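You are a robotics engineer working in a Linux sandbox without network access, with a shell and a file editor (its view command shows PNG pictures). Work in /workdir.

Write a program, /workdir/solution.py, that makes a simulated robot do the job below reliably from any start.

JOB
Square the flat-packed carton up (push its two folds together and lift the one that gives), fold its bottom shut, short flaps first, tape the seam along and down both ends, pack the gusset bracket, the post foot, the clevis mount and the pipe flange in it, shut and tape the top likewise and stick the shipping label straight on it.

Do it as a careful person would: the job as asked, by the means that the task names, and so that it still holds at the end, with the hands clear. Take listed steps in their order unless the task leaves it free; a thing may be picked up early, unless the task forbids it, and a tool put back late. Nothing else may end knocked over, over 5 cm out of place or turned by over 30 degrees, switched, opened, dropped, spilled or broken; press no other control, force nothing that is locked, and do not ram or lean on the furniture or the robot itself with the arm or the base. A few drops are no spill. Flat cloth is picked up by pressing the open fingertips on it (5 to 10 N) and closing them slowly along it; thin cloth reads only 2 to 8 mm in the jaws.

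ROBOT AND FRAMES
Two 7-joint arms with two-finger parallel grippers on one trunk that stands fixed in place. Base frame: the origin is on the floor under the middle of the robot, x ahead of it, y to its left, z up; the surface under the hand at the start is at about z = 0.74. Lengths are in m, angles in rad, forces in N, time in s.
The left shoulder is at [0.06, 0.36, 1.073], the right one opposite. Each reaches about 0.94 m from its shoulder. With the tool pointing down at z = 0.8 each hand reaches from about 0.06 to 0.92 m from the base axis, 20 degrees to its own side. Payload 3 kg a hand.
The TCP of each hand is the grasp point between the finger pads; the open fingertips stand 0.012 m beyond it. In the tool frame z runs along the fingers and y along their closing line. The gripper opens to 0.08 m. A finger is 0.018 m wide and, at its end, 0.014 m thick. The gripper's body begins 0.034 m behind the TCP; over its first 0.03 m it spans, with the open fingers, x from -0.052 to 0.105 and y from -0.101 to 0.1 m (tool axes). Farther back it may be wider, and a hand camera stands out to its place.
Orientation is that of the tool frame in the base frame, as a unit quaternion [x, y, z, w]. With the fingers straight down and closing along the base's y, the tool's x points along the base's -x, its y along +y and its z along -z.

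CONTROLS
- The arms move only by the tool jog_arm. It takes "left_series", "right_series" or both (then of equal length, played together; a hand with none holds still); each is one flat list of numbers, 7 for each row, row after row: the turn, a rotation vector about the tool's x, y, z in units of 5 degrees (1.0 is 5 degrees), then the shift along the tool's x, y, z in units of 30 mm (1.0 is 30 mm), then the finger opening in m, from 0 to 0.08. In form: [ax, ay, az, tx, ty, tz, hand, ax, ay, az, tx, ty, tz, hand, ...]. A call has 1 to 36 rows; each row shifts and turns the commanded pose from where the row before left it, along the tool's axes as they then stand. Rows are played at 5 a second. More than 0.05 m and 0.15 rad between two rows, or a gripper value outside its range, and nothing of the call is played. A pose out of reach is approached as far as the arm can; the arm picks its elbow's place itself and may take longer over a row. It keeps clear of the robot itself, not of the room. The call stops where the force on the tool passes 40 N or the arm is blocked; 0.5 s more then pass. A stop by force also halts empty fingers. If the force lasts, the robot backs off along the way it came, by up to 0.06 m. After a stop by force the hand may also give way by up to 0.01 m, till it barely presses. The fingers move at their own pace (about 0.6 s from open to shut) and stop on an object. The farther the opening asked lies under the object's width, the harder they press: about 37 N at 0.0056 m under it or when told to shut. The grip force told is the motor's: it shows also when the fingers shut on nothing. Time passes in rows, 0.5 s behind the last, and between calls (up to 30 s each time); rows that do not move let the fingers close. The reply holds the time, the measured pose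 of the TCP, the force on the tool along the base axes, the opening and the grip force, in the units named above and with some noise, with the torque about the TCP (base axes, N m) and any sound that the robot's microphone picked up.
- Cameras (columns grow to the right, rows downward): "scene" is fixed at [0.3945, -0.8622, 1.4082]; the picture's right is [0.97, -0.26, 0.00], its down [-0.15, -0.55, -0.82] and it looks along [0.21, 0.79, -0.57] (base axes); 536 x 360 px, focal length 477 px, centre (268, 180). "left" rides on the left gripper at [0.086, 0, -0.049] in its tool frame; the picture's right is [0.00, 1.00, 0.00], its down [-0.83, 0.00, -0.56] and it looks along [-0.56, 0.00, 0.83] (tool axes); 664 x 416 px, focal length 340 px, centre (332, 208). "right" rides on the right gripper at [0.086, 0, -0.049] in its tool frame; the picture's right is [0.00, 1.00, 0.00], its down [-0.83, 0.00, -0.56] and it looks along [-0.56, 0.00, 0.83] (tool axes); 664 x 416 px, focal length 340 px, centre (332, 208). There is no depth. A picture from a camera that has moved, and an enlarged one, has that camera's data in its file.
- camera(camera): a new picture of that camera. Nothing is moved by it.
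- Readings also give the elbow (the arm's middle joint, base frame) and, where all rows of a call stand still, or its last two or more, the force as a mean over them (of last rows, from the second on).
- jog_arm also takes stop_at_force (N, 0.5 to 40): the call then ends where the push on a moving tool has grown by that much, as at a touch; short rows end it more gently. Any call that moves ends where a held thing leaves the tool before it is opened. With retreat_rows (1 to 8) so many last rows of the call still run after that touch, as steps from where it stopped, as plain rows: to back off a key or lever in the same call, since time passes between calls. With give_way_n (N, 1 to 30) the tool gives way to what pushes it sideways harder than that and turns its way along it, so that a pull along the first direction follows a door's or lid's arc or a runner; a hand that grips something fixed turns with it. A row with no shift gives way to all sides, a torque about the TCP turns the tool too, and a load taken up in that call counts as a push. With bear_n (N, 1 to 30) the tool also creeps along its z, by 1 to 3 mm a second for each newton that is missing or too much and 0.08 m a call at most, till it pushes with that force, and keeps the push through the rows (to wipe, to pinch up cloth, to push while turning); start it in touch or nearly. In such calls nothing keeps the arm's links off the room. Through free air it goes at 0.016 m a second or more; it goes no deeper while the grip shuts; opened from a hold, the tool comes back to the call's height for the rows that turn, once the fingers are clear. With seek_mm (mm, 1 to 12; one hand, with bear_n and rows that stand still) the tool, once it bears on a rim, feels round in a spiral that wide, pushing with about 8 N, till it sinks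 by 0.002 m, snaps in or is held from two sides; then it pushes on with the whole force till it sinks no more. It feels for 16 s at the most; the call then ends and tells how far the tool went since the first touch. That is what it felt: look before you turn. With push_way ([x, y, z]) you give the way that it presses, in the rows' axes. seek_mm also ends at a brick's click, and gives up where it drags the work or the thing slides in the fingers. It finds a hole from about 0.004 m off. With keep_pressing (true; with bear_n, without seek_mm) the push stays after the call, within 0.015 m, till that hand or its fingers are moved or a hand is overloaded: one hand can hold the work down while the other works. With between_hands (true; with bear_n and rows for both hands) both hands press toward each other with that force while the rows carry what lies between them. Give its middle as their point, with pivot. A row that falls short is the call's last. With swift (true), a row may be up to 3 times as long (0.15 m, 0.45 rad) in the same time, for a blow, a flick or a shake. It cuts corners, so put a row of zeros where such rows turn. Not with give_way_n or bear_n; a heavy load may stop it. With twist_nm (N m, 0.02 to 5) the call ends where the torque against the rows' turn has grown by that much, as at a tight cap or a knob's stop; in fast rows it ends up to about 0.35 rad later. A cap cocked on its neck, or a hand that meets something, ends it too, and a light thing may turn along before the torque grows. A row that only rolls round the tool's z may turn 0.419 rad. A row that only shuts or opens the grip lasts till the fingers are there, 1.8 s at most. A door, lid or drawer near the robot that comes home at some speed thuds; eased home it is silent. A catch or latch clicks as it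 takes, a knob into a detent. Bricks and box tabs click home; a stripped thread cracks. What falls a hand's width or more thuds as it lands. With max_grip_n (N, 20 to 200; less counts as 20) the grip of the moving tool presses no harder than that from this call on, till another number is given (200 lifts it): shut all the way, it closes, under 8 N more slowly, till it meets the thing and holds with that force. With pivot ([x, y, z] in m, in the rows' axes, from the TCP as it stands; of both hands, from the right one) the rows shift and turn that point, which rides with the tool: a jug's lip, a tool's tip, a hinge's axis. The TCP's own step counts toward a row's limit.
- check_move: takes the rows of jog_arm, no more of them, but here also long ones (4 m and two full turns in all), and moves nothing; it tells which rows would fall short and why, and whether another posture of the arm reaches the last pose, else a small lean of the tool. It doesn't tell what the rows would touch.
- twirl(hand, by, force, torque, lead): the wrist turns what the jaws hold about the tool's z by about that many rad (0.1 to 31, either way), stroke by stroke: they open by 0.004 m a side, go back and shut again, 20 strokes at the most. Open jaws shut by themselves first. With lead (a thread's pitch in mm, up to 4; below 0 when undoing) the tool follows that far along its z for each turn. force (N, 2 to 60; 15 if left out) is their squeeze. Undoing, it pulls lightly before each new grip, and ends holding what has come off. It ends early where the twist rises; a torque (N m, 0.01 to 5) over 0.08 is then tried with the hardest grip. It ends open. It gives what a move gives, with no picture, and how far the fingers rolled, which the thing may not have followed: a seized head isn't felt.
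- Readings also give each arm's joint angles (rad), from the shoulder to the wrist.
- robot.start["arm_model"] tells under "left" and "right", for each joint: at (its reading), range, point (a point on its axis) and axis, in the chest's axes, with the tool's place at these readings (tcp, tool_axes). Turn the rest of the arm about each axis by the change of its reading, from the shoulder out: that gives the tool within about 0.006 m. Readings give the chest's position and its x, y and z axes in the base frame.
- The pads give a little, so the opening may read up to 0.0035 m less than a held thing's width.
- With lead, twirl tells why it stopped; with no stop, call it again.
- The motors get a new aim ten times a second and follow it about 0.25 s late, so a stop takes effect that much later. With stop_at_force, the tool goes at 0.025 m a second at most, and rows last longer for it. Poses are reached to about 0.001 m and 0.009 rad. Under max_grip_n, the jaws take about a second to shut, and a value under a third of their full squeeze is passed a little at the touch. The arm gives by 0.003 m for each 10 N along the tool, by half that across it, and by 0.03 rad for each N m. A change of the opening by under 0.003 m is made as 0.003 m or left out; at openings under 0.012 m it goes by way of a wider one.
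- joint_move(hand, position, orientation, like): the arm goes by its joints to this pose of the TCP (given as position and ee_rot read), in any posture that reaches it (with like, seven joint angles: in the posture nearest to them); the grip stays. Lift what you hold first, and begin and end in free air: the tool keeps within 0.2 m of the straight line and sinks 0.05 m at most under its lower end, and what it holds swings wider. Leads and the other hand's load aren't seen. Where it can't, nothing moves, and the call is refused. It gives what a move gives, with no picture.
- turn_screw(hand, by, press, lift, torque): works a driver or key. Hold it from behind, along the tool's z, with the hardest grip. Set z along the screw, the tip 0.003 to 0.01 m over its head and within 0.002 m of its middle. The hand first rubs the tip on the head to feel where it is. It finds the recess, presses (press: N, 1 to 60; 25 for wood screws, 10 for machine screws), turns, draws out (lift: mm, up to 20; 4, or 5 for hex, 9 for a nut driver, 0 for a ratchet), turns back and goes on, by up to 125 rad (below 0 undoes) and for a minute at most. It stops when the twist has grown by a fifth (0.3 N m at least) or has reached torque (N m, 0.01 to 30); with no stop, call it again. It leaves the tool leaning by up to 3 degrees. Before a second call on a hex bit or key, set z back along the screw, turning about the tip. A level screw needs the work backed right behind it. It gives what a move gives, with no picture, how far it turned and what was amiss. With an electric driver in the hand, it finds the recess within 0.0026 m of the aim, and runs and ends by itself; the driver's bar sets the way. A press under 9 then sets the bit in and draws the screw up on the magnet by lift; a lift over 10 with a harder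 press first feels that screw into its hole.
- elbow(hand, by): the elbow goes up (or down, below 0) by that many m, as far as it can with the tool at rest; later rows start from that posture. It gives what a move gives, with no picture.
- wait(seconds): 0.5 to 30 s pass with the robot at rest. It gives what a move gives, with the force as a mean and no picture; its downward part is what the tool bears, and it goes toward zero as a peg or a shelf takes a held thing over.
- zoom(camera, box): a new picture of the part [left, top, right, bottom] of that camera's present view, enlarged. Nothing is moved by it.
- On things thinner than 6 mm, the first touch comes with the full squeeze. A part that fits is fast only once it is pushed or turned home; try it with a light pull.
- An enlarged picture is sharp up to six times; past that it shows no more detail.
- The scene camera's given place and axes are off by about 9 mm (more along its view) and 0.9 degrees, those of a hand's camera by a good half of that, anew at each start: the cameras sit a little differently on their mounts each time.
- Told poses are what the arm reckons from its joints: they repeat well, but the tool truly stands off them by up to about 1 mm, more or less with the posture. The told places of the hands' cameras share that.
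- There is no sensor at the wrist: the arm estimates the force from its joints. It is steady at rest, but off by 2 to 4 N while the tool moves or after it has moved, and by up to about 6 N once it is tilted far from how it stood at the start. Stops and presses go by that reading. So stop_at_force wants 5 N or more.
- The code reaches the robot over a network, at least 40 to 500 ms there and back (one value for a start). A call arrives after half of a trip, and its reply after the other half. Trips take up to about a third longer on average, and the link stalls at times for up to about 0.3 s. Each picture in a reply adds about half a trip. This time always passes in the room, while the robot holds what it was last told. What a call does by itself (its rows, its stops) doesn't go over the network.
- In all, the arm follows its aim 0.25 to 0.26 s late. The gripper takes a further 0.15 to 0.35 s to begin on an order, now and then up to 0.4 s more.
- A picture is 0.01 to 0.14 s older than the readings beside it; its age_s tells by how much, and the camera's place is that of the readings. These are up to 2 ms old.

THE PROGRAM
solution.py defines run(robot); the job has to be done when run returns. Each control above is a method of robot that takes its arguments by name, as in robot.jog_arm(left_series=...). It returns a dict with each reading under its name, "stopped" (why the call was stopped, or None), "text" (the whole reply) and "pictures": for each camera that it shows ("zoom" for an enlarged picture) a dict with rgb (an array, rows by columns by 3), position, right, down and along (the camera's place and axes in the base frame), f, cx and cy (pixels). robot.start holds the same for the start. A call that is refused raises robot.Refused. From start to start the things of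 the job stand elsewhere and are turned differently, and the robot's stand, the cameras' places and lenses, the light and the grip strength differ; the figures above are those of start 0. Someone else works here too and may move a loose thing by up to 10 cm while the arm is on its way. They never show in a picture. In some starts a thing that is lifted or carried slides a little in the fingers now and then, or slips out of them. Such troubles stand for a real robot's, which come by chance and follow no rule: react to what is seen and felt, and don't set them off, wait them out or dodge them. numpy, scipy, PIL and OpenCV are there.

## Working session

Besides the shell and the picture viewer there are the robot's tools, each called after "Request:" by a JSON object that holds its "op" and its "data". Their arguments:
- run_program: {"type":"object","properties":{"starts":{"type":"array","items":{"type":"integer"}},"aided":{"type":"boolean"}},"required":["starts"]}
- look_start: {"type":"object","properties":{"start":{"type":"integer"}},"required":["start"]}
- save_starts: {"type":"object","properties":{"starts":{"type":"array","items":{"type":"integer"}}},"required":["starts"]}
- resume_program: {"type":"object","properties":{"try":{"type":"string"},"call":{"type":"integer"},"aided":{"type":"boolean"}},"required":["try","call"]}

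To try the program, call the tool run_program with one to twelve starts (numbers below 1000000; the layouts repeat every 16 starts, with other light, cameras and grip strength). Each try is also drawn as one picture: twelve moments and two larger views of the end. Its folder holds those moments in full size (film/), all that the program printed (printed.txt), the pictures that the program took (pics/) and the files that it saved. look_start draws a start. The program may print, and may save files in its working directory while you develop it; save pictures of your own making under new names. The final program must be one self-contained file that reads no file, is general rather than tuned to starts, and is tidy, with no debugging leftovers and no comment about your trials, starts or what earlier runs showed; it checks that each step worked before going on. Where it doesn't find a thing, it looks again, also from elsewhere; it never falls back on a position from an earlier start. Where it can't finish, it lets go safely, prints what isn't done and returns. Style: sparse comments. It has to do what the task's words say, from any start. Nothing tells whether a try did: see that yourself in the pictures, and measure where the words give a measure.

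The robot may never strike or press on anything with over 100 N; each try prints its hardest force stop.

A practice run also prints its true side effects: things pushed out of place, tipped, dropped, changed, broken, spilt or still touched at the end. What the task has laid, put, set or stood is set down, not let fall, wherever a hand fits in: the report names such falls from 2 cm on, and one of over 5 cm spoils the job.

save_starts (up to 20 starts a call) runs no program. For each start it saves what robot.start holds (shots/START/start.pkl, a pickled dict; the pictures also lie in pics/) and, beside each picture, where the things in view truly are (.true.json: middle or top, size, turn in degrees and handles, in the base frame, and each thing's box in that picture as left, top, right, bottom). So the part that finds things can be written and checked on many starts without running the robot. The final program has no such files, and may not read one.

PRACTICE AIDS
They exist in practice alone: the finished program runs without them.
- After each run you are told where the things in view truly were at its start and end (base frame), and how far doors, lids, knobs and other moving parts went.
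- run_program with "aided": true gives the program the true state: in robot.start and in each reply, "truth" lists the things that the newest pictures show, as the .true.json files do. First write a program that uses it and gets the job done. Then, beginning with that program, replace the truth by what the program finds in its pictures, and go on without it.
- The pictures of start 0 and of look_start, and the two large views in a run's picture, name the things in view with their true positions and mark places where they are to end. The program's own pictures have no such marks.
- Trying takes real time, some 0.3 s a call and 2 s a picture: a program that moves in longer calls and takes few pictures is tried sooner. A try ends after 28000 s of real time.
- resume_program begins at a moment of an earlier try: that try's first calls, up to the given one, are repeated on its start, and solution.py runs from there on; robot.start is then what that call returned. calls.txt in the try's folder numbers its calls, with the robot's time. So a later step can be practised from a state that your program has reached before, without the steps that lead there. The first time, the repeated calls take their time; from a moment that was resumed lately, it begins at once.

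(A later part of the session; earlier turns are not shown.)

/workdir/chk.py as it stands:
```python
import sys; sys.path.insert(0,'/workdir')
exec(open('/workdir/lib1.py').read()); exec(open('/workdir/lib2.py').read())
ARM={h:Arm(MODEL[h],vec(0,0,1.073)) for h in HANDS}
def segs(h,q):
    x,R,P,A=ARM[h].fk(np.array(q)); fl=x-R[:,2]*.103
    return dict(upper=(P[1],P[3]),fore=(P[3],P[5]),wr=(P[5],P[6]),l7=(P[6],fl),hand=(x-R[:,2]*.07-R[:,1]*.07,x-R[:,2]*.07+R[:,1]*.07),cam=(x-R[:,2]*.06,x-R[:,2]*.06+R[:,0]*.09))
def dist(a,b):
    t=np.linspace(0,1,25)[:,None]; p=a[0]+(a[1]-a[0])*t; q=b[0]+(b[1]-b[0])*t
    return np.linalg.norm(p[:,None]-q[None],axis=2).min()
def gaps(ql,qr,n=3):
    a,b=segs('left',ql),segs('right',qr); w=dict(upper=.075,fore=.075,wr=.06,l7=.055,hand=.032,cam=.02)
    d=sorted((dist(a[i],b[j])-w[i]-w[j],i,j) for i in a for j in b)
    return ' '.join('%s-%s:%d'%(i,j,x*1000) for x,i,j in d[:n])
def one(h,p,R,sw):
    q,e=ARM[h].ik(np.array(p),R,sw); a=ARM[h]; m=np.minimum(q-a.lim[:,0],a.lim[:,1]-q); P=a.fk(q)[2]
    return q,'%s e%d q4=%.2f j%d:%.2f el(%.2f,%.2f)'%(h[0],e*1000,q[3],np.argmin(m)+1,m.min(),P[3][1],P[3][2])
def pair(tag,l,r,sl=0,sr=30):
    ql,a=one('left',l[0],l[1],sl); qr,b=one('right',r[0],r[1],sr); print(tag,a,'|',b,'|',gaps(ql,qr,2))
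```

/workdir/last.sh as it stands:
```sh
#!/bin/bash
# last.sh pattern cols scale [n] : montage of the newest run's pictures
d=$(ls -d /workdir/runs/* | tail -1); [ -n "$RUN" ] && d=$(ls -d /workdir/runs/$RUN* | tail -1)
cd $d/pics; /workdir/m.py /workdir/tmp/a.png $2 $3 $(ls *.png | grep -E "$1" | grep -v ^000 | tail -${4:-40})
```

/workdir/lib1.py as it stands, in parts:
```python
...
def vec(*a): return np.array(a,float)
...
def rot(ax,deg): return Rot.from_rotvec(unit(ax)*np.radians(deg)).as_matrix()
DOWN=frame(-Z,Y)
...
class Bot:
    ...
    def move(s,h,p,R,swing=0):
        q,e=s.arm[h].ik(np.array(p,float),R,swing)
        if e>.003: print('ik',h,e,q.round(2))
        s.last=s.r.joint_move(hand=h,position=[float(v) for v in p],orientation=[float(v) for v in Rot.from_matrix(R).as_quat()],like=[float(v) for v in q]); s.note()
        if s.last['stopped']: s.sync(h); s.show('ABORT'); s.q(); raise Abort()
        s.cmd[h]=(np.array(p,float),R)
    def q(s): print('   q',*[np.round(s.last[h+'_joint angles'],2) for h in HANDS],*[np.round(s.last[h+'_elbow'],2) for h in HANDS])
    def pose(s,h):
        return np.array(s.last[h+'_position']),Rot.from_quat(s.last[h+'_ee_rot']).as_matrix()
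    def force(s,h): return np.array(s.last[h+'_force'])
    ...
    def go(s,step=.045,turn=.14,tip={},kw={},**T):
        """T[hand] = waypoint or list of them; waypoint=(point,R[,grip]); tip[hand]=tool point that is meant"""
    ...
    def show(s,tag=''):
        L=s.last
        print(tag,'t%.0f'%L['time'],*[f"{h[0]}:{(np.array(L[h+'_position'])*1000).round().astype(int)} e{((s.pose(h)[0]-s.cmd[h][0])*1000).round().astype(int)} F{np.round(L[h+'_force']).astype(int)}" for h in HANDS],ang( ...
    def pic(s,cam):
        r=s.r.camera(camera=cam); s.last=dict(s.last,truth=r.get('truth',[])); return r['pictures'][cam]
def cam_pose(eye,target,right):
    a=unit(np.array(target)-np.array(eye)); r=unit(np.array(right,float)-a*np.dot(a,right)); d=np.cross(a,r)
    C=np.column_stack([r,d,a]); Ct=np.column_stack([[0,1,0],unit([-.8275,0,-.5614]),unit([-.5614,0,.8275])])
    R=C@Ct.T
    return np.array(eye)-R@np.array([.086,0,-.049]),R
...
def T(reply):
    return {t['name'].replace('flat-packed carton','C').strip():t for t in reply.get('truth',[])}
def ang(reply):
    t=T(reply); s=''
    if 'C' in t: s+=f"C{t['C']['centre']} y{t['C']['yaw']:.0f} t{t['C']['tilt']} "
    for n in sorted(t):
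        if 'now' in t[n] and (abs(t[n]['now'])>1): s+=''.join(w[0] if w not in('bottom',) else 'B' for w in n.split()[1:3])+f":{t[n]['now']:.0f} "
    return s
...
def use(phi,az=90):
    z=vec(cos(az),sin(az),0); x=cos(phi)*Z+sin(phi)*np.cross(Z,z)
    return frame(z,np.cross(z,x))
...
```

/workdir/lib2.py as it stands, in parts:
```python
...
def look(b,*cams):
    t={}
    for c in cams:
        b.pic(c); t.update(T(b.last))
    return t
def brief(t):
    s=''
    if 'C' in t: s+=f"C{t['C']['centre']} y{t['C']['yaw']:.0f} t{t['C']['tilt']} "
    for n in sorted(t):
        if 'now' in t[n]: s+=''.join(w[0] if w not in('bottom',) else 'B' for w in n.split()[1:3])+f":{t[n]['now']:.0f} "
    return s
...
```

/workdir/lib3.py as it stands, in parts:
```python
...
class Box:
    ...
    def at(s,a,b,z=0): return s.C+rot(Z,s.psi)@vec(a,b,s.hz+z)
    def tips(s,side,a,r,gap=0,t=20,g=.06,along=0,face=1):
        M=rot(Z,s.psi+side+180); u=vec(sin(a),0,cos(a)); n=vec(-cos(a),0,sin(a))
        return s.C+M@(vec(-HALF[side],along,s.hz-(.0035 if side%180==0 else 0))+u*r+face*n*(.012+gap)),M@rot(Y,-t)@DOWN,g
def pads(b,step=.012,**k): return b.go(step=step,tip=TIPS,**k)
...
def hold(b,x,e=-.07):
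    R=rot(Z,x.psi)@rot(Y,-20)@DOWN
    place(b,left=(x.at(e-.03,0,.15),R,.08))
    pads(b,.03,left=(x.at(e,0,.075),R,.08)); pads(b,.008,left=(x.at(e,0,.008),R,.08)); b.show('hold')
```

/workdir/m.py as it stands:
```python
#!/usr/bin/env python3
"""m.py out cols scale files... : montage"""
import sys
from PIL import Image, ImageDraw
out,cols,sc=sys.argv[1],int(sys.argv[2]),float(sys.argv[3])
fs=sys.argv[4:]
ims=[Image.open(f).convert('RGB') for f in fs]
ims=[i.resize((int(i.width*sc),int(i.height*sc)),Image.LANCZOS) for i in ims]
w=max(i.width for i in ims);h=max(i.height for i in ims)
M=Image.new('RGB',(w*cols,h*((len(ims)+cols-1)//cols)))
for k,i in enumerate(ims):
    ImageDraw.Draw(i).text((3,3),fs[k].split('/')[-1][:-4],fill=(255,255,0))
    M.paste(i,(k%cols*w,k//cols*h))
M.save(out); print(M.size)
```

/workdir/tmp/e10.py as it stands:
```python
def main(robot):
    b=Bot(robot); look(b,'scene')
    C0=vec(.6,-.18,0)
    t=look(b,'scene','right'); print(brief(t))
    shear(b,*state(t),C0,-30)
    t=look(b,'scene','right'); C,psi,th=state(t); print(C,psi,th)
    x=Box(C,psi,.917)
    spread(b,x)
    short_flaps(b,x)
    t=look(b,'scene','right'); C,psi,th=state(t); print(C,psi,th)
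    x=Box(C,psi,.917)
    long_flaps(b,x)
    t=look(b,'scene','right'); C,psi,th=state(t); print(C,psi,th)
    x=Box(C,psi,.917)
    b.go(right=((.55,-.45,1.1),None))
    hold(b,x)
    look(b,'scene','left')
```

```bash
cd /workdir
cat runs/009_start10/printed.txt | cut -c1-150; tail -3 runs/028_start10/calls.txt
cat > tmp/e11.py <<'E'
def main(robot):
    b=Bot(robot); x=Box((.6,-.1814,0),-29,.917); az=x.psi+90
    G=rot(Z,5); g=vec(.664,-.573,.769)+G@[-.06,-.017,0]; tip={'right':vec(-.205,-.038,0)}
    b.move('right',g+.25*Z,G@DOWN,10)
    b.go(right=(g+.06*Z,G@DOWN,.05)); b.go(right=(g,G@DOWN),step=.02); b.go(right=[(g,G@DOWN,0.)]*3); print(b.last['right_opening'],b.last['right_finger_force'])
    b.go(right=(g+.3*Z,G@DOWN),step=.03)
    b.go(right=(x.at(.17,0,.07),use(-25,az)),turn=.1,tip=tip); b.show('up'); b.q(); b.pic('scene')
    def mv(e,z,phi,step=.006,**k):
        b.go(right=(x.at(e,0,z),use(phi,az)),tip=tip,step=step,turn=.07,**k)
        p,R=b.pose('right'); M=rot(Z,x.psi).T; print(e,z,phi,'at',(M@(p+R@tip['right']-x.at(0,0))).round(4),'F',(M@b.force('right')).round(1),'M',(M@b.last['right_moment']).round(2),'FL',(M@b.force('left')).round(1),b.last['right_opening'],[n for n in T(b.last) if 'tape' in n])
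    mv(.135,-.05,-25,.02)
    for e in (.125,.12,.116,.112,.108): mv(e,-.05,-25,.002)
    b.pic('scene'); b.pic('left')
    mv(.108,-.02,-25,.004); mv(.108,0,-25,.004)
    mv(.106,.006,-15,.002); mv(.1,.008,0,.002); b.pic('left'); b.pic('scene')
    mv(.07,.008,5,.004); mv(.04,.008,5,.004); b.pic('left'); b.pic('scene')
    print(b.last['truth'])
E
cat lib1.py lib2.py lib3.py tmp/e11.py > solution.py
```

```text
 t18 l:[600  31 918] e[ 0  0 -1] F[ 0  0 -1] r:[ 625 -145  998] e[0 0 1] F[-2 -6 -3] C[0.64, -0.175, 0.742] y-90 t0 bw:178 lw:2 
  M [-0.25, 0.6, -0.19] [ 0.6451 -0.1447  0.7758]
 t20 l:[600  31 918] e[ 0  0 -1] F[ 0  0 -1] r:[ 625 -145  980] e[0 0 2] F[-4 -6  5] C[0.64, -0.175, 0.742] y-90 t0 bw:178 lw:2 
  M [-0.61, 0.53, -0.37] [ 0.6461 -0.1442  0.7573]
 t22 l:[600  31 918] e[ 0  0 -1] F[ 0  0 -1] r:[ 605 -145  980] e[1 0 2] F[-1 -4  6] C[0.64, -0.175, 0.742] y-90 t0 bw:178 lw:2 
  M [-0.42, 0.21, -0.12] [ 0.6281 -0.145   0.7574]
 t23 l:[600  31 918] e[ 0  0 -1] F[0 0 0] r:[ 585 -145  979] e[1 0 2] F[-2 -4  5] C[0.64, -0.175, 0.742] y-90 t0 bw:178 lw:2 
  M [-0.22, 0.32, -0.22] [ 0.6081 -0.1448  0.7573]
 t26 l:[600  31 918] e[ 0  0 -1] F[0 0 0] r:[ 546 -145  980] e[1 0 2] F[ 0 -4  3] C[0.64, -0.175, 0.742] y-90 t0 bw:178 lw:2 
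  M [-0.51, 0.32, -0.09] [ 0.5671 -0.1444  0.7574]
 t28 l:[600  31 918] e[ 0  0 -1] F[ 0  0 -1] r:[ 535 -145 1009] e[0 0 1] F[-3 -6 -4] C[0.64, -0.175, 0.742] y-90 t0 bw:178 lw:2 
  M [-0.14, 0.56, -0.49] [ 0.5554 -0.1447  0.7865]
['C', 'gusset bracket', 'C inside', 'post foot', 'clevis mount', 'pipe flange', 'shipping label', 'red tape gun', 'label feeder', 'C left wall', 'C le
64 140.9 s jog_arm
65 141.1 s camera
66 141.4 s camera
```

Request:
{"op": "resume_program", "data": {"try": "028_start10", "call": 66, "aided": true}}

```text
start 10: the program ran to its end; ended at 181 s after 25 calls; force stops 0; side effects: ship carton back bottom is still touched; ship carton front bottom is still touched; ship gun is still touched; picture: runs/029_start10/film.png
truly, at the start (base frame, m): flat-packed carton middle [0.64, -0.175, 0.742], turned -90.0 degrees; gusset bracket middle [0.517, 0.029, 0.759], turned -105.0 degrees; flat-packed carton inside top [0.595, -0.175, 0.818], turned -90.0 degrees; post foot middle [0.511, 0.21, 0.759], turned -106.0 degrees; clevis mount middle [0.642, 0.018, 0.759], turned -134.0 degrees; pipe flange middle [0.655, 0.166, 0.758], turned 30.0 degrees; shipping label middle [0.75, 0.06, 0.815], turned -90.0 degrees; flat-packed carton back wall middle [0.64, -0.325, 0.751], turned to 178.0 degrees (shut 90.0, open 0.0); flat-packed carton back bottom flap middle [0.551, -0.325, 0.751], turned to 0.0 degrees (shut 90.0, open 0.0); flat-packed carton back top flap middle [0.729, -0.325, 0.751], turned to 0.0 degrees (shut 90.0, open 0.0); flat-packed carton front bottom flap middle [0.551, -0.175, 0.742], turned to 0.0 degrees (shut 90.0, open 0.0); flat-packed carton left wall middle [0.64, -0.145, 0.748], turned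 to 2.0 degrees (shut 90.0, open 0.0); flat-packed carton left bottom flap middle [0.555, -0.145, 0.748], turned to 0.0 degrees (shut 90.0, open 0.0); small crate middle [0.71, 0.33, 0.777], turned 1.0 degrees; flat-packed carton front top flap middle [0.729, -0.175, 0.742], turned to 0.0 degrees (shut 90.0, open 0.0); red tape gun middle [0.664, -0.573, 0.769], turned 5.0 degrees
truly, at the end (base frame, m): flat-packed carton middle [0.562, -0.247, 0.866], turned -29.0 degrees; gusset bracket middle [0.517, 0.029, 0.759], turned -105.0 degrees; flat-packed carton inside top [0.598, -0.179, 0.911], turned -29.0 degrees; post foot middle [0.511, 0.21, 0.759], turned -106.0 degrees; clevis mount middle [0.642, 0.018, 0.759], turned -134.0 degrees; shipping label middle [0.75, 0.06, 0.815], turned -90.0 degrees; flat-packed carton left bottom flap middle [0.54, -0.149, 0.913], turned to 90.0 degrees (shut 90.0, open 0.0); flat-packed carton left wall middle [0.508, -0.129, 0.866], turned to 87.4 degrees (shut 90.0, open 0.0); flat-packed carton front bottom flap middle [0.58, -0.213, 0.917], turned to 90.3 degrees (shut 90.0, open 0.0); flat-packed carton back bottom flap middle [0.623, -0.148, 0.917], turned to 90.3 degrees (shut 90.0, open 0.0); red tape gun middle [0.672, -0.222, 1.076], turned -29.0 degrees; flat-packed carton back wall middle [0.641, -0.115, 0.866], turned to 92.6 degrees (shut 90.0, open 0.0); flat-packed carton right bottom flap middle [0.662, -0.212, 0.913], turned to 90.0 degrees (shut 90.0, open 0.0); flat-packed carton left top flap middle [0.507, -0.129, 0.781], turned to -1.2 degrees (shut 90.0, open 0.0); flat-packed carton front top flap middle [0.562, -0.246, 0.778], turned to 1.2 degrees (shut 90.0, open 0.0); flat-packed carton right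 wall middle [0.695, -0.232, 0.866], turned to 87.4 degrees (shut 90.0, open 0.0)
truly, parts that move: flat-packed carton back wall turns from 90 (shut) to 0 (open) degrees: 178 at the start, 47.5 to 178 on the way, 92.6 at the end; flat-packed carton back bottom flap turns from 90 (shut) to 0 (open) degrees: 0 at the start, -106.5 to 90.3 on the way, 90.3 at the end; flat-packed carton back top flap turns from 90 (shut) to 0 (open) degrees: 0 at the start, -0.1 to 1.8 on the way, 1.3 at the end; flat-packed carton front bottom flap turns from 90 (shut) to 0 (open) degrees: 0 at the start, -106.6 to 90.3 on the way, 90.3 at the end; flat-packed carton left wall turns from 90 (shut) to 0 (open) degrees: 2 at the start, 2 to 132.5 on the way, 87.4 at the end; flat-packed carton left bottom flap turns from 90 (shut) to 0 (open) degrees: 0 at the start, -10.2 to 119.8 on the way, 90 at the end; flat-packed carton front top flap turns from 90 (shut) to 0 (open) degrees: 0 at the start, 0 to 1.6 on the way, 1.2 at the end; flat-packed carton right bottom flap turns from 90 (shut) to 0 (open) degrees: -0 at the start, -10.1 to 121.2 on the way, 90 at the end
5], 'size': [0.076, 0.114, 0.0], 'yaw': -90.0, 'tilt': 0, 'foot_top_z': [0.814, 0.816]}, {'name': 'flat-packed carton left bottom flap', 'centre': [0.54, -0.149, 0.913], 'handles': [[0.578, -0.144, 0.913]], 'moves': 'turns', 'axis': [0.52, 0.86, 0.0], 'pivot': [0.508, -0.129, 0.913], 'now': 90.0, 'shut_open': [90.0, 0.0]}, {'name': 'flat-packed carton left wall', 'centre': [0.508, -0.129, 0.866], 'moves': 'turns', 'axis': [0.0, 0.0, 1.0], 'pivot': [0.548, -0.066, 0.866], 'now': 87.4, 'shut_open': [90.0, 0.0]}, {'name': 'flat-packed carton front bottom flap', 'centre': [0.58, -0.213, 0.917], 'handles': [[0.564, -0.171, 0.917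]], 'moves': 'turns', 'axis': [-0.88, 0.48, 0.0], 'pivot': [0.562, -0.247, 0.917], 'now': 90.3, 'shut_open': [90.0, 0.0]}, {'name': 'flat-packed carton back bottom flap', 'centre': [0.623, -0.148, 0.917], 'handles': [[0.638, -0.191, 0.917]], 'moves': 'turns', 'axis': [0.88, -0.48, 0.0], 'pivot': [0.641, -0.115, 0.917], 'now': 90.3, 'shut_open': [90.0, 0.0]}, {'name': 'red tape gun', 'centre': [0.672, -0.222, 1.076], 'size': [0.307, 0.125, 0.058], 'yaw': -29.0, 'tilt': 90, 'foot_top_z': [0.917, 1.234], 'handles': [[0.65, -0.21, 1.167]]}, {'name': 'flat-packed carton back wall', 'centre': [0.641, -0.115, 0.866], 'moves': 'turns', 'axis': [0.0, 0.0, 1.0], 'pivot': [0.732, -0.167, 0.866], 'now': 92.6, 'shut_open': [90.0, 0.0]}, {'name': 'flat-packed carton right bottom flap', 'centre': [0.662, -0.212, 0.913], 'handles': [[0.624, -0.217, 0.913]], 'moves': 'turns', 'axis': [-0.52, -0.86, 0.0], 'pivot': [0.695, -0.232, 0.913], 'now': 90.0, 'shut_open': [90.0, 0.0]}, {'name': 'flat-packed carton left top flap', 'centre': [0.507, -0.129, 0.781], 'handles': [[0.506, -0.129, 0.752]], 'moves': 'turns', 'axis': [-0.52, -0.86, 0.0], 'pivot': [0.508, -0.129, 0.82], 'now': -1.2, 'shut_open': [90.0, 0.0]}, {'name': 'flat-packed carton front top flap', 'centre': [0.562, -0.246, 0.778], 'handles': [[0.562, -0.245, 0.748]], 'moves': 'turns', 'axis': [0.88, -0.48, 0.0], 'pivot': [0.562, -0.247, 0.816], 'now': 1.2, 'shut_open': [90.0, 0.0]}, {'name': 'flat-packed carton back top flap', 'centre': [0.641, -0.116, 0.778], 'handles': [[0.64, -0.116, 0.748]], 'moves': 'turns', 'axis': [-0.88, 0.48, 0.0], 'pivot': [0.641, -0.115, 0.816], 'now': 1.3, 'shut_open': [90.0, 0.0]}, {'name': 'flat-packed carton right wall', 'centre': [0.695, -0.232, 0.866], 'moves': 'turns', 'axis': [0.0, 0.0, 1.0], 'pivot':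 [0.655, -0.295, 0.866], 'now': 87.4, 'shut_open': [90.0, 0.0]}]
```

```bash
cd /workdir; cat $(ls -d runs/* | tail -1)/printed.txt | cut -c1-220 | head -24; ./last.sh 'left|scene' 3 0.9
```

```text
0.0219 35.9
up t159 l:[ 538 -148  934] e[ 0  1 -1] F[ 0 -1 10] r:[ 854 -323 1157] e[0 0 0] F[-3 -6 -2] C[0.562, -0.247, 0.866] y-29 t90 bB:90 bt:2 bw:92 fB:89 ft:1 lB:90 lt:-1 lw:88 rB:90 
   q [ 0.85  0.48 -0.03  1.88 -0.21  0.45  0.49] [-0.73  0.79  0.86  1.4   1.23  0.93  1.56] [0.21 0.2  1.32] [ 0.3  -0.49  1.26]
0.135 -0.05 -25 at [ 0.1352 -0.0006 -0.0496] F [ 0.4 -8.  -3.6] M [-0.38 -0.02 -0.14] FL [ 1.  -1.5  9.5] 0.0219 ['red tape gun']
0.125 -0.05 -25 at [ 0.1265 -0.0002 -0.0497] F [ 2.9 -6.9 -2.6] M [-0.51 -0.1   0.17] FL [ 0.8 -1.3  9.8] 0.0219 ['red tape gun']
0.12 -0.05 -25 at [ 0.1207 -0.0012 -0.0495] F [ 2.  -8.2 -3.5] M [-0.45 -0.03  0.16] FL [ 0.1 -1.3 10.3] 0.0219 ['red tape gun']
0.116 -0.05 -25 at [ 0.1171 -0.0004 -0.0497] F [ 0.8 -7.3 -3.6] M [-0.47 -0.04  0.04] FL [ 0.8 -1.3  9.6] 0.0219 ['red tape gun']
0.112 -0.05 -25 at [ 0.116  -0.0009 -0.0511] F [ 2.5 -6.8 -3. ] M [-0.56 -0.4  -0.08] FL [ 0.  -1.1 10.4] 0.0219 ['red tape gun']
0.108 -0.05 -25 at [ 0.1154 -0.0006 -0.0536] F [ 6.5 -6.1 -2.8] M [-0.46 -0.87 -0.1 ] FL [-0.4 -0.9  9.9] 0.0219 ['red tape gun']
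   > heard: rip
0.108 -0.02 -25 at [ 0.1142 -0.0004 -0.0232] F [ 6.3 -7.1 -4.7] M [-0.42 -0.94 -0.11] FL [-1.9 -0.6 10.4] 0.022 ['red tape gun']
   > heard: rip
0.108 0 -25 at [ 0.1138 -0.0013 -0.003 ] F [ 7.2 -6.3 -3. ] M [-0.52 -0.88  0.05] FL [-1.6 -0.8 10.8] 0.022 ['red tape gun']
   > heard: rip
0.106 0.006 -15 at [ 1.094e-01 -1.000e-04  5.600e-03] F [ 3.  -6.3 -2.1] M [-0.38 -0.44 -0.29] FL [ 0.7 -1.4 10. ] 0.022 ['red tape gun']
0.1 0.008 0 at [0.1009 0.0007 0.0102] F [ 4.3 -7.4  3.9] M [-0.22  0.12  0.08] FL [ 0.4 -1.4 10. ] 0.022 ['red tape gun']
   > heard: rip
0.07 0.008 5 at [ 0.0682 -0.0011  0.0098] F [ 2.1 -7.1  4. ] M [-0.5   0.22  0.13] FL [ 1.2 -1.6  9.6] 0.0219 ['red tape gun']
   > heard: rip
0.04 0.008 5 at [ 0.0389 -0.001   0.0096] F [ 1.8 -6.2  4.4] M [-0.44  0.27 -0.03] FL [ 0.8 -1.5  9.7] 0.0219 ['red tape gun']
[{'name': 'flat-packed carton', 'centre': [0.562, -0.247, 0.866], 'size': [0.21, 0.101, 0.004], 'yaw': -29.0, 'tilt': 90, 'foot_top_z': [0.816, 0.917]}, {'name': 'gusset bracket', 'centre': [0.517, 0.029, 0.759], 'size':
(1791, 1122)
```

View /workdir/tmp/a.png

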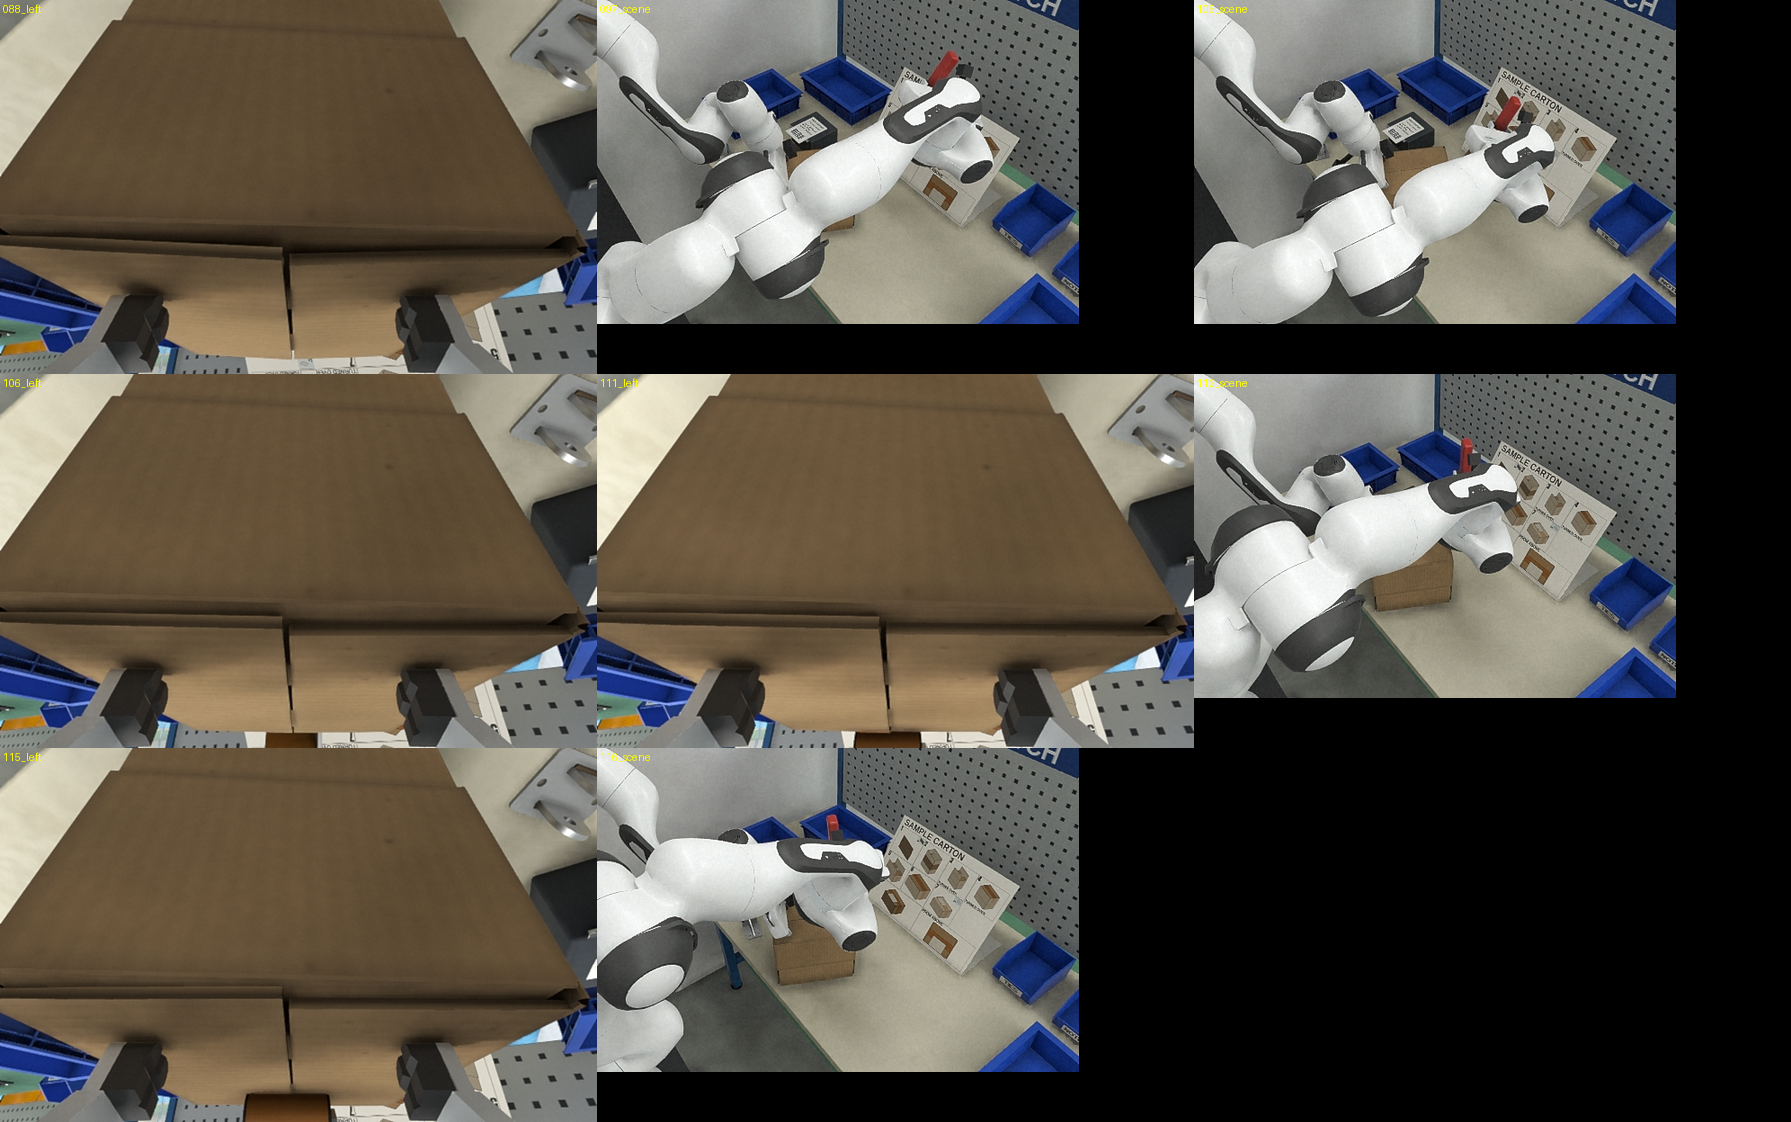

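```bash
cd /workdir
tail -2 runs/029_start10/calls.txt; cat > tmp/c1.py <<'E'
exec(open('/workdir/chk.py').read()); exec(open('/workdir/lib3.py').read())
tip=vec(-.205,-.038,0)
for C in (vec(.655,-.16,0),vec(.6,-.18,0),vec(.55,-.18,0)):
  for hz in (.917,.845):
    x=Box(C,-30,hz); L=x.tips(90,90,.022,t=40)
    H=(x.at(-.07,0,0),rot(Z,x.psi)@rot(Y,-20)@DOWN)
    for e,z,phi,l in ((.135,-.055,-20,H),(.04,.01,0,H),(.04,.01,0,L),(-.115,0,50,L),(-.115,-.055,55,L),(-.115,-.055,70,L),(-.13,-.055,20,L)):
        R=use(phi,60); pair(f'{C[0]} {hz} {e} {phi}',l,(x.at(e,0,z)-R@tip,R))
E
python3 tmp/c1.py
```

```text
90 180.8 s camera
91 181.1 s camera
0.655 0.917 0.135 -20 l e0 q4=1.78 j6:1.03 el(0.20,1.30) | r e0 q4=1.40 j7:0.81 el(-0.47,1.22) | hand-fore:199 wr-hand:200
0.655 0.917 0.04 0 l e0 q4=1.78 j6:1.03 el(0.20,1.30) | r e0 q4=1.99 j4:1.05 el(-0.48,1.33) | wr-hand:87 l7-hand:91
0.655 0.917 0.04 0 l e0 q4=1.02 j2:0.76 el(0.21,1.18) | r e0 q4=1.99 j4:1.05 el(-0.48,1.33) | wr-hand:134 l7-hand:140
0.655 0.917 -0.115 50 l e0 q4=1.02 j2:0.76 el(0.21,1.18) | r e0 q4=2.68 j5:0.32 el(-0.49,1.36) | fore-hand:128 fore-cam:129
0.655 0.917 -0.115 55 l e0 q4=1.02 j2:0.76 el(0.21,1.18) | r e0 q4=2.72 j4:0.31 el(-0.47,1.35) | fore-hand:136 fore-cam:146
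0.655 0.917 -0.115 70 l e0 q4=1.02 j2:0.76 el(0.21,1.18) | r e0 q4=2.76 j5:0.27 el(-0.45,1.34) | fore-hand:151 fore-cam:181
0.655 0.917 -0.13 20 l e0 q4=1.02 j2:0.76 el(0.21,1.18) | r e0 q4=2.56 j4:0.48 el(-0.49,1.36) | fore-cam:131 wr-hand:131
0.655 0.845 0.135 -20 l e0 q4=1.77 j6:0.91 el(0.18,1.26) | r e0 q4=1.36 j2:0.73 el(-0.47,1.19) | wr-hand:200 l7-hand:205
0.655 0.845 0.04 0 l e0 q4=1.77 j6:0.91 el(0.18,1.26) | r e0 q4=2.00 j4:1.03 el(-0.48,1.31) | wr-hand:87 l7-hand:91
0.655 0.845 0.04 0 l e0 q4=1.00 j2:0.65 el(0.21,1.15) | r e0 q4=2.00 j4:1.03 el(-0.48,1.31) | wr-hand:134 l7-hand:140
0.655 0.845 -0.115 50 l e0 q4=1.00 j2:0.65 el(0.21,1.15) | r e0 q4=2.70 j4:0.33 el(-0.47,1.35) | fore-hand:125 fore-cam:129
0.655 0.845 -0.115 55 l e0 q4=1.00 j2:0.65 el(0.21,1.15) | r e0 q4=2.70 j4:0.34 el(-0.44,1.33) | fore-hand:138 fore-cam:154
0.655 0.845 -0.115 70 l e0 q4=1.00 j2:0.65 el(0.21,1.15) | r e0 q4=2.71 j4:0.33 el(-0.41,1.31) | fore-hand:156 fore-wr:191
0.655 0.845 -0.13 20 l e0 q4=1.00 j2:0.65 el(0.21,1.15) | r e0 q4=2.56 j4:0.47 el(-0.48,1.34) | fore-cam:127 fore-hand:127
0.6 0.917 0.135 -20 l e0 q4=1.89 j6:1.00 el(0.20,1.31) | r e0 q4=1.66 j7:0.91 el(-0.50,1.26) | wr-hand:200 l7-hand:205
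0.6 0.917 0.04 0 l e0 q4=1.89 j6:1.00 el(0.20,1.31) | r e0 q4=2.19 j4:0.85 el(-0.50,1.35) | wr-hand:87 l7-hand:91
0.6 0.917 0.04 0 l e0 q4=1.32 j2:0.93 el(0.21,1.23) | r e0 q4=2.19 j4:0.85 el(-0.50,1.35) | wr-hand:134 l7-hand:140
0.6 0.917 -0.115 50 l e0 q4=1.32 j2:0.93 el(0.21,1.23) | r e0 q4=2.85 j4:0.19 el(-0.52,1.35) | fore-hand:134 fore-cam:146
0.6 0.917 -0.115 55 l e0 q4=1.32 j2:0.93 el(0.21,1.23) | r e0 q4=2.90 j4:0.14 el(-0.50,1.36) | fore-hand:147 fore-cam:171
0.6 0.917 -0.115 70 l e0 q4=1.32 j2:0.93 el(0.21,1.23) | r e0 q4=2.93 j4:0.10 el(-0.47,1.35) | fore-hand:168 fore-wr:203
0.6 0.917 -0.13 20 l e0 q4=1.32 j2:0.93 el(0.21,1.23) | r e0 q4=2.74 j4:0.30 el(-0.51,1.36) | fore-hand:129 wr-hand:130
0.6 0.845 0.135 -20 l e0 q4=1.87 j6:0.88 el(0.18,1.28) | r e0 q4=1.63 j2:0.85 el(-0.50,1.23) | wr-hand:200 l7-hand:205
0.6 0.845 0.04 0 l e0 q4=1.87 j6:0.88 el(0.18,1.28) | r e0 q4=2.20 j4:0.84 el(-0.50,1.33) | wr-hand:87 l7-hand:91
0.6 0.845 0.04 0 l e0 q4=1.30 j2:0.82 el(0.20,1.20) | r e0 q4=2.20 j4:0.84 el(-0.50,1.33) | wr-hand:133 l7-hand:140
0.6 0.845 -0.115 50 l e0 q4=1.30 j2:0.82 el(0.20,1.20) | r e0 q4=2.88 j4:0.16 el(-0.50,1.36) | fore-hand:131 fore-cam:148
0.6 0.845 -0.115 55 l e0 q4=1.30 j2:0.82 el(0.20,1.20) | r e0 q4=2.87 j4:0.16 el(-0.46,1.34) | fore-hand:148 hand-hand:178
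0.6 0.845 -0.115 70 l e0 q4=1.30 j2:0.82 el(0.20,1.20) | r e0 q4=2.87 j4:0.17 el(-0.42,1.32) | fore-hand:173 hand-hand:203
0.6 0.845 -0.13 20 l e0 q4=1.30 j2:0.82 el(0.20,1.20) | r e0 q4=2.74 j4:0.29 el(-0.50,1.35) | fore-hand:125 wr-hand:128
0.55 0.917 0.135 -20 l e0 q4=2.02 j6:0.96 el(0.20,1.33) | r e0 q4=1.86 j7:1.00 el(-0.51,1.28) | wr-hand:200 l7-hand:205
0.55 0.917 0.04 0 l e0 q4=2.02 j6:0.96 el(0.20,1.33) | r e0 q4=2.35 j4:0.69 el(-0.51,1.36) | wr-hand:87 l7-hand:91
0.55 0.917 0.04 0 l e0 q4=1.55 j2:1.07 el(0.21,1.27) | r e0 q4=2.35 j4:0.69 el(-0.51,1.36) | wr-hand:133 l7-hand:140
0.55 0.917 -0.115 50 l e0 q4=1.55 j2:1.07 el(0.21,1.27) | r e0 q4=2.96 j4:0.08 el(-0.55,1.34) | fore-hand:137 fore-wr:155
0.55 0.917 -0.115 55 l e0 q4=1.55 j2:1.07 el(0.21,1.27) | r e0 q4=3.02 j4:0.02 el(-0.51,1.35) | fore-hand:152 hand-hand:178
0.55 0.917 -0.115 70 l e0 q4=1.55 j2:1.07 el(0.21,1.27) | r e8 q4=3.04 j4:0.00 el(-0.47,1.35) | fore-hand:172 hand-hand:199
0.55 0.917 -0.13 20 l e0 q4=1.55 j2:1.07 el(0.21,1.27) | r e0 q4=2.87 j4:0.17 el(-0.53,1.35) | fore-hand:126 wr-hand:129
0.55 0.845 0.135 -20 l e0 q4=2.00 j6:0.84 el(0.18,1.29) | r e0 q4=1.83 j2:0.94 el(-0.51,1.25) | wr-hand:200 l7-hand:205
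0.55 0.845 0.04 0 l e0 q4=2.00 j6:0.84 el(0.18,1.29) | r e0 q4=2.36 j4:0.67 el(-0.51,1.34) | wr-hand:87 l7-hand:91
0.55 0.845 0.04 0 l e0 q4=1.53 j2:0.95 el(0.19,1.24) | r e0 q4=2.36 j4:0.67 el(-0.51,1.34) | wr-hand:131 fore-hand:136
0.55 0.845 -0.115 50 l e0 q4=1.53 j2:0.95 el(0.19,1.24) | r e0 q4=3.01 j4:0.03 el(-0.51,1.36) | fore-hand:134 fore-wr:157
0.55 0.845 -0.115 55 l e0 q4=1.53 j2:0.95 el(0.19,1.24) | r e0 q4=3.00 j4:0.04 el(-0.46,1.35) | fore-hand:153 hand-hand:178
0.55 0.845 -0.115 70 l e0 q4=1.53 j2:0.95 el(0.19,1.24) | r e0 q4=2.98 j4:0.06 el(-0.41,1.32) | fore-hand:183 hand-hand:203
0.55 0.845 -0.13 20 l e0 q4=1.53 j2:0.95 el(0.19,1.24) | r e0 q4=2.88 j4:0.15 el(-0.51,1.36) | fore-hand:122 wr-hand:126
```

```bash
cd /workdir; cat > tmp/e12.py <<'E'
def main(robot):
    b=Bot(robot); x=Box((.6,-.1814,0),-29,.917); az=x.psi+90; tip={'right':vec(-.205,-.038,0)}; b.grip['right']=0
    def mv(e,z,phi,step=.006,**k):
        b.go(right=(x.at(e,0,z),use(phi,az)),tip=tip,step=step,turn=.07,**k)
        p,R=b.pose('right'); M=rot(Z,x.psi).T; print(e,z,phi,'at',(M@(p+R@tip['right']-x.at(0,0))).round(4),'F',(M@b.force('right')).round(1),'M',(M@b.last['right_moment']).round(2),'FL',(M@b.force('left')).round(1),b.last['right_opening'],ang(b.last)[:30])
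    mv(.04,.008,5)
    L=lambda gap:x.tips(90,90,.024,t=40,gap=gap,g=.08)
    pads(b,.02,left=[(x.at(-.08,0,.04),None),(x.at(-.09,.1,.06),None)]); b.show('off'); b.pic('left')
    pads(b,.03,left=[(x.at(-.05,.12,.06),L(0)[1]),L(.02)]); pads(b,.005,left=L(-.006)); b.show('side'); b.pic('left')
    mv(-.1,.008,15); b.pic('left')
    mv(-.108,.006,30,.003); mv(-.112,0,45,.003); mv(-.111,-.01,55,.003); mv(-.111,-.055,58,.004); b.q(); b.pic('scene')
    for e,phi in ((-.113,45),(-.118,35),(-.122,25),(-.126,15),(-.13,10)): mv(e,-.055,phi,.003)
    mv(-.15,-.055,10,.004); mv(-.19,-.04,10,.006)
    mv(-.22,.1,10,.02); b.pic('left')
    pads(b,.02,left=[L(.1)]); b.move('right',x.at(0,-.3,.25),use(0,az),30)
    for eye in (x.at(-.25,.1,.15),x.at(.0,.12,.25)):
        p,R=cam_pose(eye,x.at(-.05,0,0),rot(Z,x.psi+90)@X if eye[2]<1.1 else rot(Z,x.psi)@X); b.move('left',p,R); b.pic('left')
    print(brief(look(b,'scene')))
E
cat lib1.py lib2.py lib3.py tmp/e12.py > solution.py
```

```text
(no output)
```

Request:
{"op": "resume_program", "data": {"try": "029_start10", "call": 91, "aided": true}}

```text
start 10: the program crashed; ended at 220 s after 24 calls; force stops 0; side effects: ship gun is still touched; picture: runs/030_start10/film.png
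truly, at the start (base frame, m): flat-packed carton middle [0.64, -0.175, 0.742], turned -90.0 degrees; gusset bracket middle [0.517, 0.029, 0.759], turned -105.0 degrees; flat-packed carton inside top [0.595, -0.175, 0.818], turned -90.0 degrees; post foot middle [0.511, 0.21, 0.759], turned -106.0 degrees; clevis mount middle [0.642, 0.018, 0.759], turned -134.0 degrees; pipe flange middle [0.655, 0.166, 0.758], turned 30.0 degrees; shipping label middle [0.75, 0.06, 0.815], turned -90.0 degrees; flat-packed carton back wall middle [0.64, -0.325, 0.751], turned to 178.0 degrees (shut 90.0, open 0.0); flat-packed carton back bottom flap middle [0.551, -0.325, 0.751], turned to 0.0 degrees (shut 90.0, open 0.0); flat-packed carton back top flap middle [0.729, -0.325, 0.751], turned to 0.0 degrees (shut 90.0, open 0.0); flat-packed carton front bottom flap middle [0.551, -0.175, 0.742], turned to 0.0 degrees (shut 90.0, open 0.0); flat-packed carton left wall middle [0.64, -0.145, 0.748], turned to 2.0 degrees (shut 90.0, open 0.0); flat-packed carton left bottom flap middle [0.555, -0.145, 0.748], turned to 0.0 degrees (shut 90.0, open 0.0); small crate middle [0.71, 0.33, 0.777], turned 1.0 degrees; flat-packed carton front top flap middle [0.729, -0.175, 0.742], turned to 0.0 degrees (shut 90.0, open 0.0); red tape gun middle [0.664, -0.573, 0.769], turned 5.0 degrees
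truly, at the end (base frame, m): flat-packed carton middle [0.563, -0.246, 0.866], turned -29.0 degrees; gusset bracket middle [0.517, 0.029, 0.759], turned -105.0 degrees; flat-packed carton inside top [0.599, -0.178, 0.911], turned -29.0 degrees; pipe flange middle [0.655, 0.166, 0.758], turned 30.0 degrees; shipping label middle [0.75, 0.06, 0.815], turned -90.0 degrees; red tape gun middle [0.432, -0.09, 1.167], turned -30.0 degrees; flat-packed carton back bottom flap middle [0.624, -0.148, 0.917], turned to 90.3 degrees (shut 90.0, open 0.0); flat-packed carton right bottom flap middle [0.663, -0.211, 0.913], turned to 90.0 degrees (shut 90.0, open 0.0); flat-packed carton front bottom flap middle [0.581, -0.212, 0.917], turned to 90.3 degrees (shut 90.0, open 0.0); flat-packed carton left bottom flap middle [0.541, -0.148, 0.913], turned to 90.0 degrees (shut 90.0, open 0.0); flat-packed carton back wall middle [0.642, -0.114, 0.866], turned to 92.6 degrees (shut 90.0, open 0.0); flat-packed carton left wall middle [0.509, -0.128, 0.866], turned to 87.4 degrees (shut 90.0, open 0.0); flat-packed carton right wall middle [0.696, -0.231, 0.866], turned to 87.4 degrees (shut 90.0, open 0.0); flat-packed carton front top flap middle [0.563, -0.245, 0.778], turned to 0.2 degrees (shut 90.0, open 0.0); label feeder middle [0.776, 0.06, 0.777], turned -90.0 degrees; leaflet middle [0.989, -0.28, 0.873], turned -90.0 degrees
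truly, parts that move: flat-packed carton back wall turns from 90 (shut) to 0 (open) degrees: 178 at the start, 92.5 to 178 on the way, 92.6 at the end; flat-packed carton back bottom flap turns from 90 (shut) to 0 (open) degrees: 0 at the start, 0 to 90.3 on the way, 90.3 at the end; flat-packed carton back top flap turns from 90 (shut) to 0 (open) degrees: 0 at the start, 0 to 2 on the way, 2 at the end; flat-packed carton front bottom flap turns from 90 (shut) to 0 (open) degrees: 0 at the start, 0 to 90.3 on the way, 90.3 at the end; flat-packed carton left wall turns from 90 (shut) to 0 (open) degrees: 2 at the start, 2 to 87.5 on the way, 87.4 at the end; flat-packed carton left bottom flap turns from 90 (shut) to 0 (open) degrees: 0 at the start, 0 to 90 on the way, 90 at the end; flat-packed carton front top flap turns from 90 (shut) to 0 (open) degrees: 0 at the start, 0 to 1.2 on the way, 0.2 at the end; flat-packed carton right bottom flap turns from 90 (shut) to 0 (open) degrees: 89.6 at the start, 89.6 to 90 on the way, 90 at the end
.89  0.63  1.36  0.27  0.97 -1.67] [-1.82  0.35  2.35  2.94  2.57  1.07 -1.05] [0.34 0.27 1.22] [ 0.1  -0.43  1.39]
   > heard: rip
-0.113 -0.055 45 at [-0.1012  0.0017 -0.0464] F [-2.6 -6.2  9.7] M [-0.61 -1.89 -0.36] FL [-8.3  1.3 27.5] 0.0296 C[0.562, -0.246, 0.866] y-29 t
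-0.118 -0.055 35 at [-0.1032  0.0024 -0.0458] F [-0.2 -7.3 16.3] M [-0.84 -2.16 -0.02] FL [-8.6  1.4 27.8] 0.0312 C[0.562, -0.246, 0.866] y-29 t
   > heard: rip
-0.122 -0.055 25 at [-0.1043  0.0033 -0.0456] F [ 0.3 -6.6 18. ] M [-0.6  -2.44  0.22] FL [-6.8  0.9 26.9] 0.0333 C[0.563, -0.245, 0.866] y-29 t
   > heard: rip
-0.126 -0.055 15 at [-0.1032  0.0043 -0.0448] F [-1.3 -7.8 25.5] M [-0.72 -3.16  0.03] FL [-6.1  0.9 26.1] 0.0363 C[0.563, -0.246, 0.866] y-29 t
-0.13 -0.055 10 at [-0.1046  0.0055 -0.0457] F [ 0.9 -5.5 26.6] M [-0.56 -3.39  0.23] FL [-5.6  0.6 26. ] 0.0389 C[0.563, -0.245, 0.866] y-29 t
   > heard: rip
-0.15 -0.055 10 at [-0.1206  0.0037 -0.0473] F [ 4.7 -7.4 25.5] M [-0.66 -3.7   0.14] FL [-6.5  0.5 26.6] 0.0388 C[0.563, -0.246, 0.866] y-29 t
   > heard: rip, rip
-0.19 -0.04 10 at [-0.1758  0.001  -0.0384] F [ 5.  -7.   7.3] M [-0.09 -1.56  0.24] FL [-7.3  0.3 27.1] 0.0389 C[0.563, -0.246, 0.866] y-29 t
   > heard: rip, snap
-0.22 0.1 10 at [-2.209e-01 -1.000e-04  9.690e-02] F [ 1.5 -5.7 -4.2] M [-0.38  0.23  0.04] FL [-7.4  0.1 27.3] 0.022 C[0.563, -0.246, 0.866] y-29 t
Traceback (most recent call last):
  File "solution.py", line 136, in run
    try: main(robot)
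         ~~~~^^^^^^^
  File "solution.py", line 290, in main
    pads(b,.02,left=[L(.1)]); b.move('right',x.at(0,-.3,.25),use(0,az),30)
                              ~~~~~~^^^^^^^^^^^^^^^^^^^^^^^^^^^^^^^^^^^^^^
  File "solution.py", line 50, in move
    s.last=s.r.joint_move(hand=h,position=[float(v) for v in p],orientation=[float(v) for v in Rot.from_matrix(R).as_quat()],like=[float(v) for v in q]); s.note()
           ~~~~~~~~~~~~~~^^^^^^^^^^^^^^^^^^^^^^^^^^^^^^^^^^^^^^^^^^^^^^^^^^^^^^^^^^^^^^^^^^^^^^^^^^^^^^^^^^^^^^^^^^^^^^^^^^^^^^^^^^^^^^^^^^^^^^^^^^^^^^^
Refused: it found no way there; nothing moved
```

```bash
cd /workdir; cat $(ls -d runs/* | tail -1)/printed.txt | cut -c1-220 | head -16; ./last.sh 'left|scene' 3 0.9
```

```text
0.04 0.008 5 at [ 0.039  -0.0004  0.0096] F [ 1.7 -6.7  8.2] M [-0.6   0.44 -0.03] FL [ 1.2 -1.1  9.4] 0.0219 C[0.562, -0.246, 0.866] y-29 t
off t184 l:[570 -49 974] e[ 1  1 -6] F[-1  0  0] r:[ 652 -210 1134] e[0 0 2] F[-2 -6  7] C[0.562, -0.246, 0.866] y-29 t90 bB:90 bw:93 fB:90 lB:90 lt:-1 lw:87 rB:90 rw:87 
side t190 l:[ 627 -132  934] e[1 1 9] F[-7  5 28] r:[ 652 -210 1134] e[-1  1  2] F[-3 -8  5] C[0.562, -0.246, 0.866] y-29 t90 bB:90 bt:2 bw:93 fB:90 lB:90 lt:-1 lw:87 rB:90 rw:87 
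   > heard: rip, rip, rip, rip
-0.1 0.008 15 at [-0.0972  0.0004  0.0089] F [ 1.7 -7.4 10.3] M [-0.66 -0.16  0.05] FL [-8.1  0.6 27.2] 0.0219 C[0.562, -0.246, 0.866] y-29 t
-0.108 0.006 30 at [-1.036e-01  1.000e-04  7.800e-03] F [ 3.3 -5.9  8.9] M [-0.7  -0.6   0.17] FL [-8.5  1.  27.8] 0.0219 C[0.562, -0.246, 0.866] y-29 t
-0.112 0 45 at [-0.1055  0.0005  0.0049] F [ 0.8 -7.4  9.4] M [-0.63 -1.08  0.09] FL [-7.8  0.2 27.4] 0.0222 C[0.562, -0.246, 0.866] y-29 t
-0.111 -0.01 55 at [-0.1046  0.0009 -0.0039] F [ 0.9 -5.2  7.8] M [-0.53 -1.16  0.12] FL [-7.9  0.1 27.4] 0.023 C[0.562, -0.246, 0.866] y-29 t
   > heard: rip, rip
-0.111 -0.055 58 at [-0.1023  0.0016 -0.0456] F [ 3.  -7.3  9.3] M [-0.69 -1.73  0.14] FL [-7.4 -0.  27.1] 0.0281 C[0.562, -0.246, 0.866] y-29 t
   q [ 0.14  0.89  0.63  1.36  0.27  0.97 -1.67] [-1.82  0.35  2.35  2.94  2.57  1.07 -1.05] [0.34 0.27 1.22] [ 0.1  -0.43  1.39]
   > heard: rip
-0.113 -0.055 45 at [-0.1012  0.0017 -0.0464] F [-2.6 -6.2  9.7] M [-0.61 -1.89 -0.36] FL [-8.3  1.3 27.5] 0.0296 C[0.562, -0.246, 0.866] y-29 t
-0.118 -0.055 35 at [-0.1032  0.0024 -0.0458] F [-0.2 -7.3 16.3] M [-0.84 -2.16 -0.02] FL [-8.6  1.4 27.8] 0.0312 C[0.562, -0.246, 0.866] y-29 t
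   > heard: rip
-0.122 -0.055 25 at [-0.1043  0.0033 -0.0456] F [ 0.3 -6.6 18. ] M [-0.6  -2.44  0.22] FL [-6.8  0.9 26.9] 0.0333 C[0.563, -0.245, 0.866] y-29 t
(1791, 748)
```

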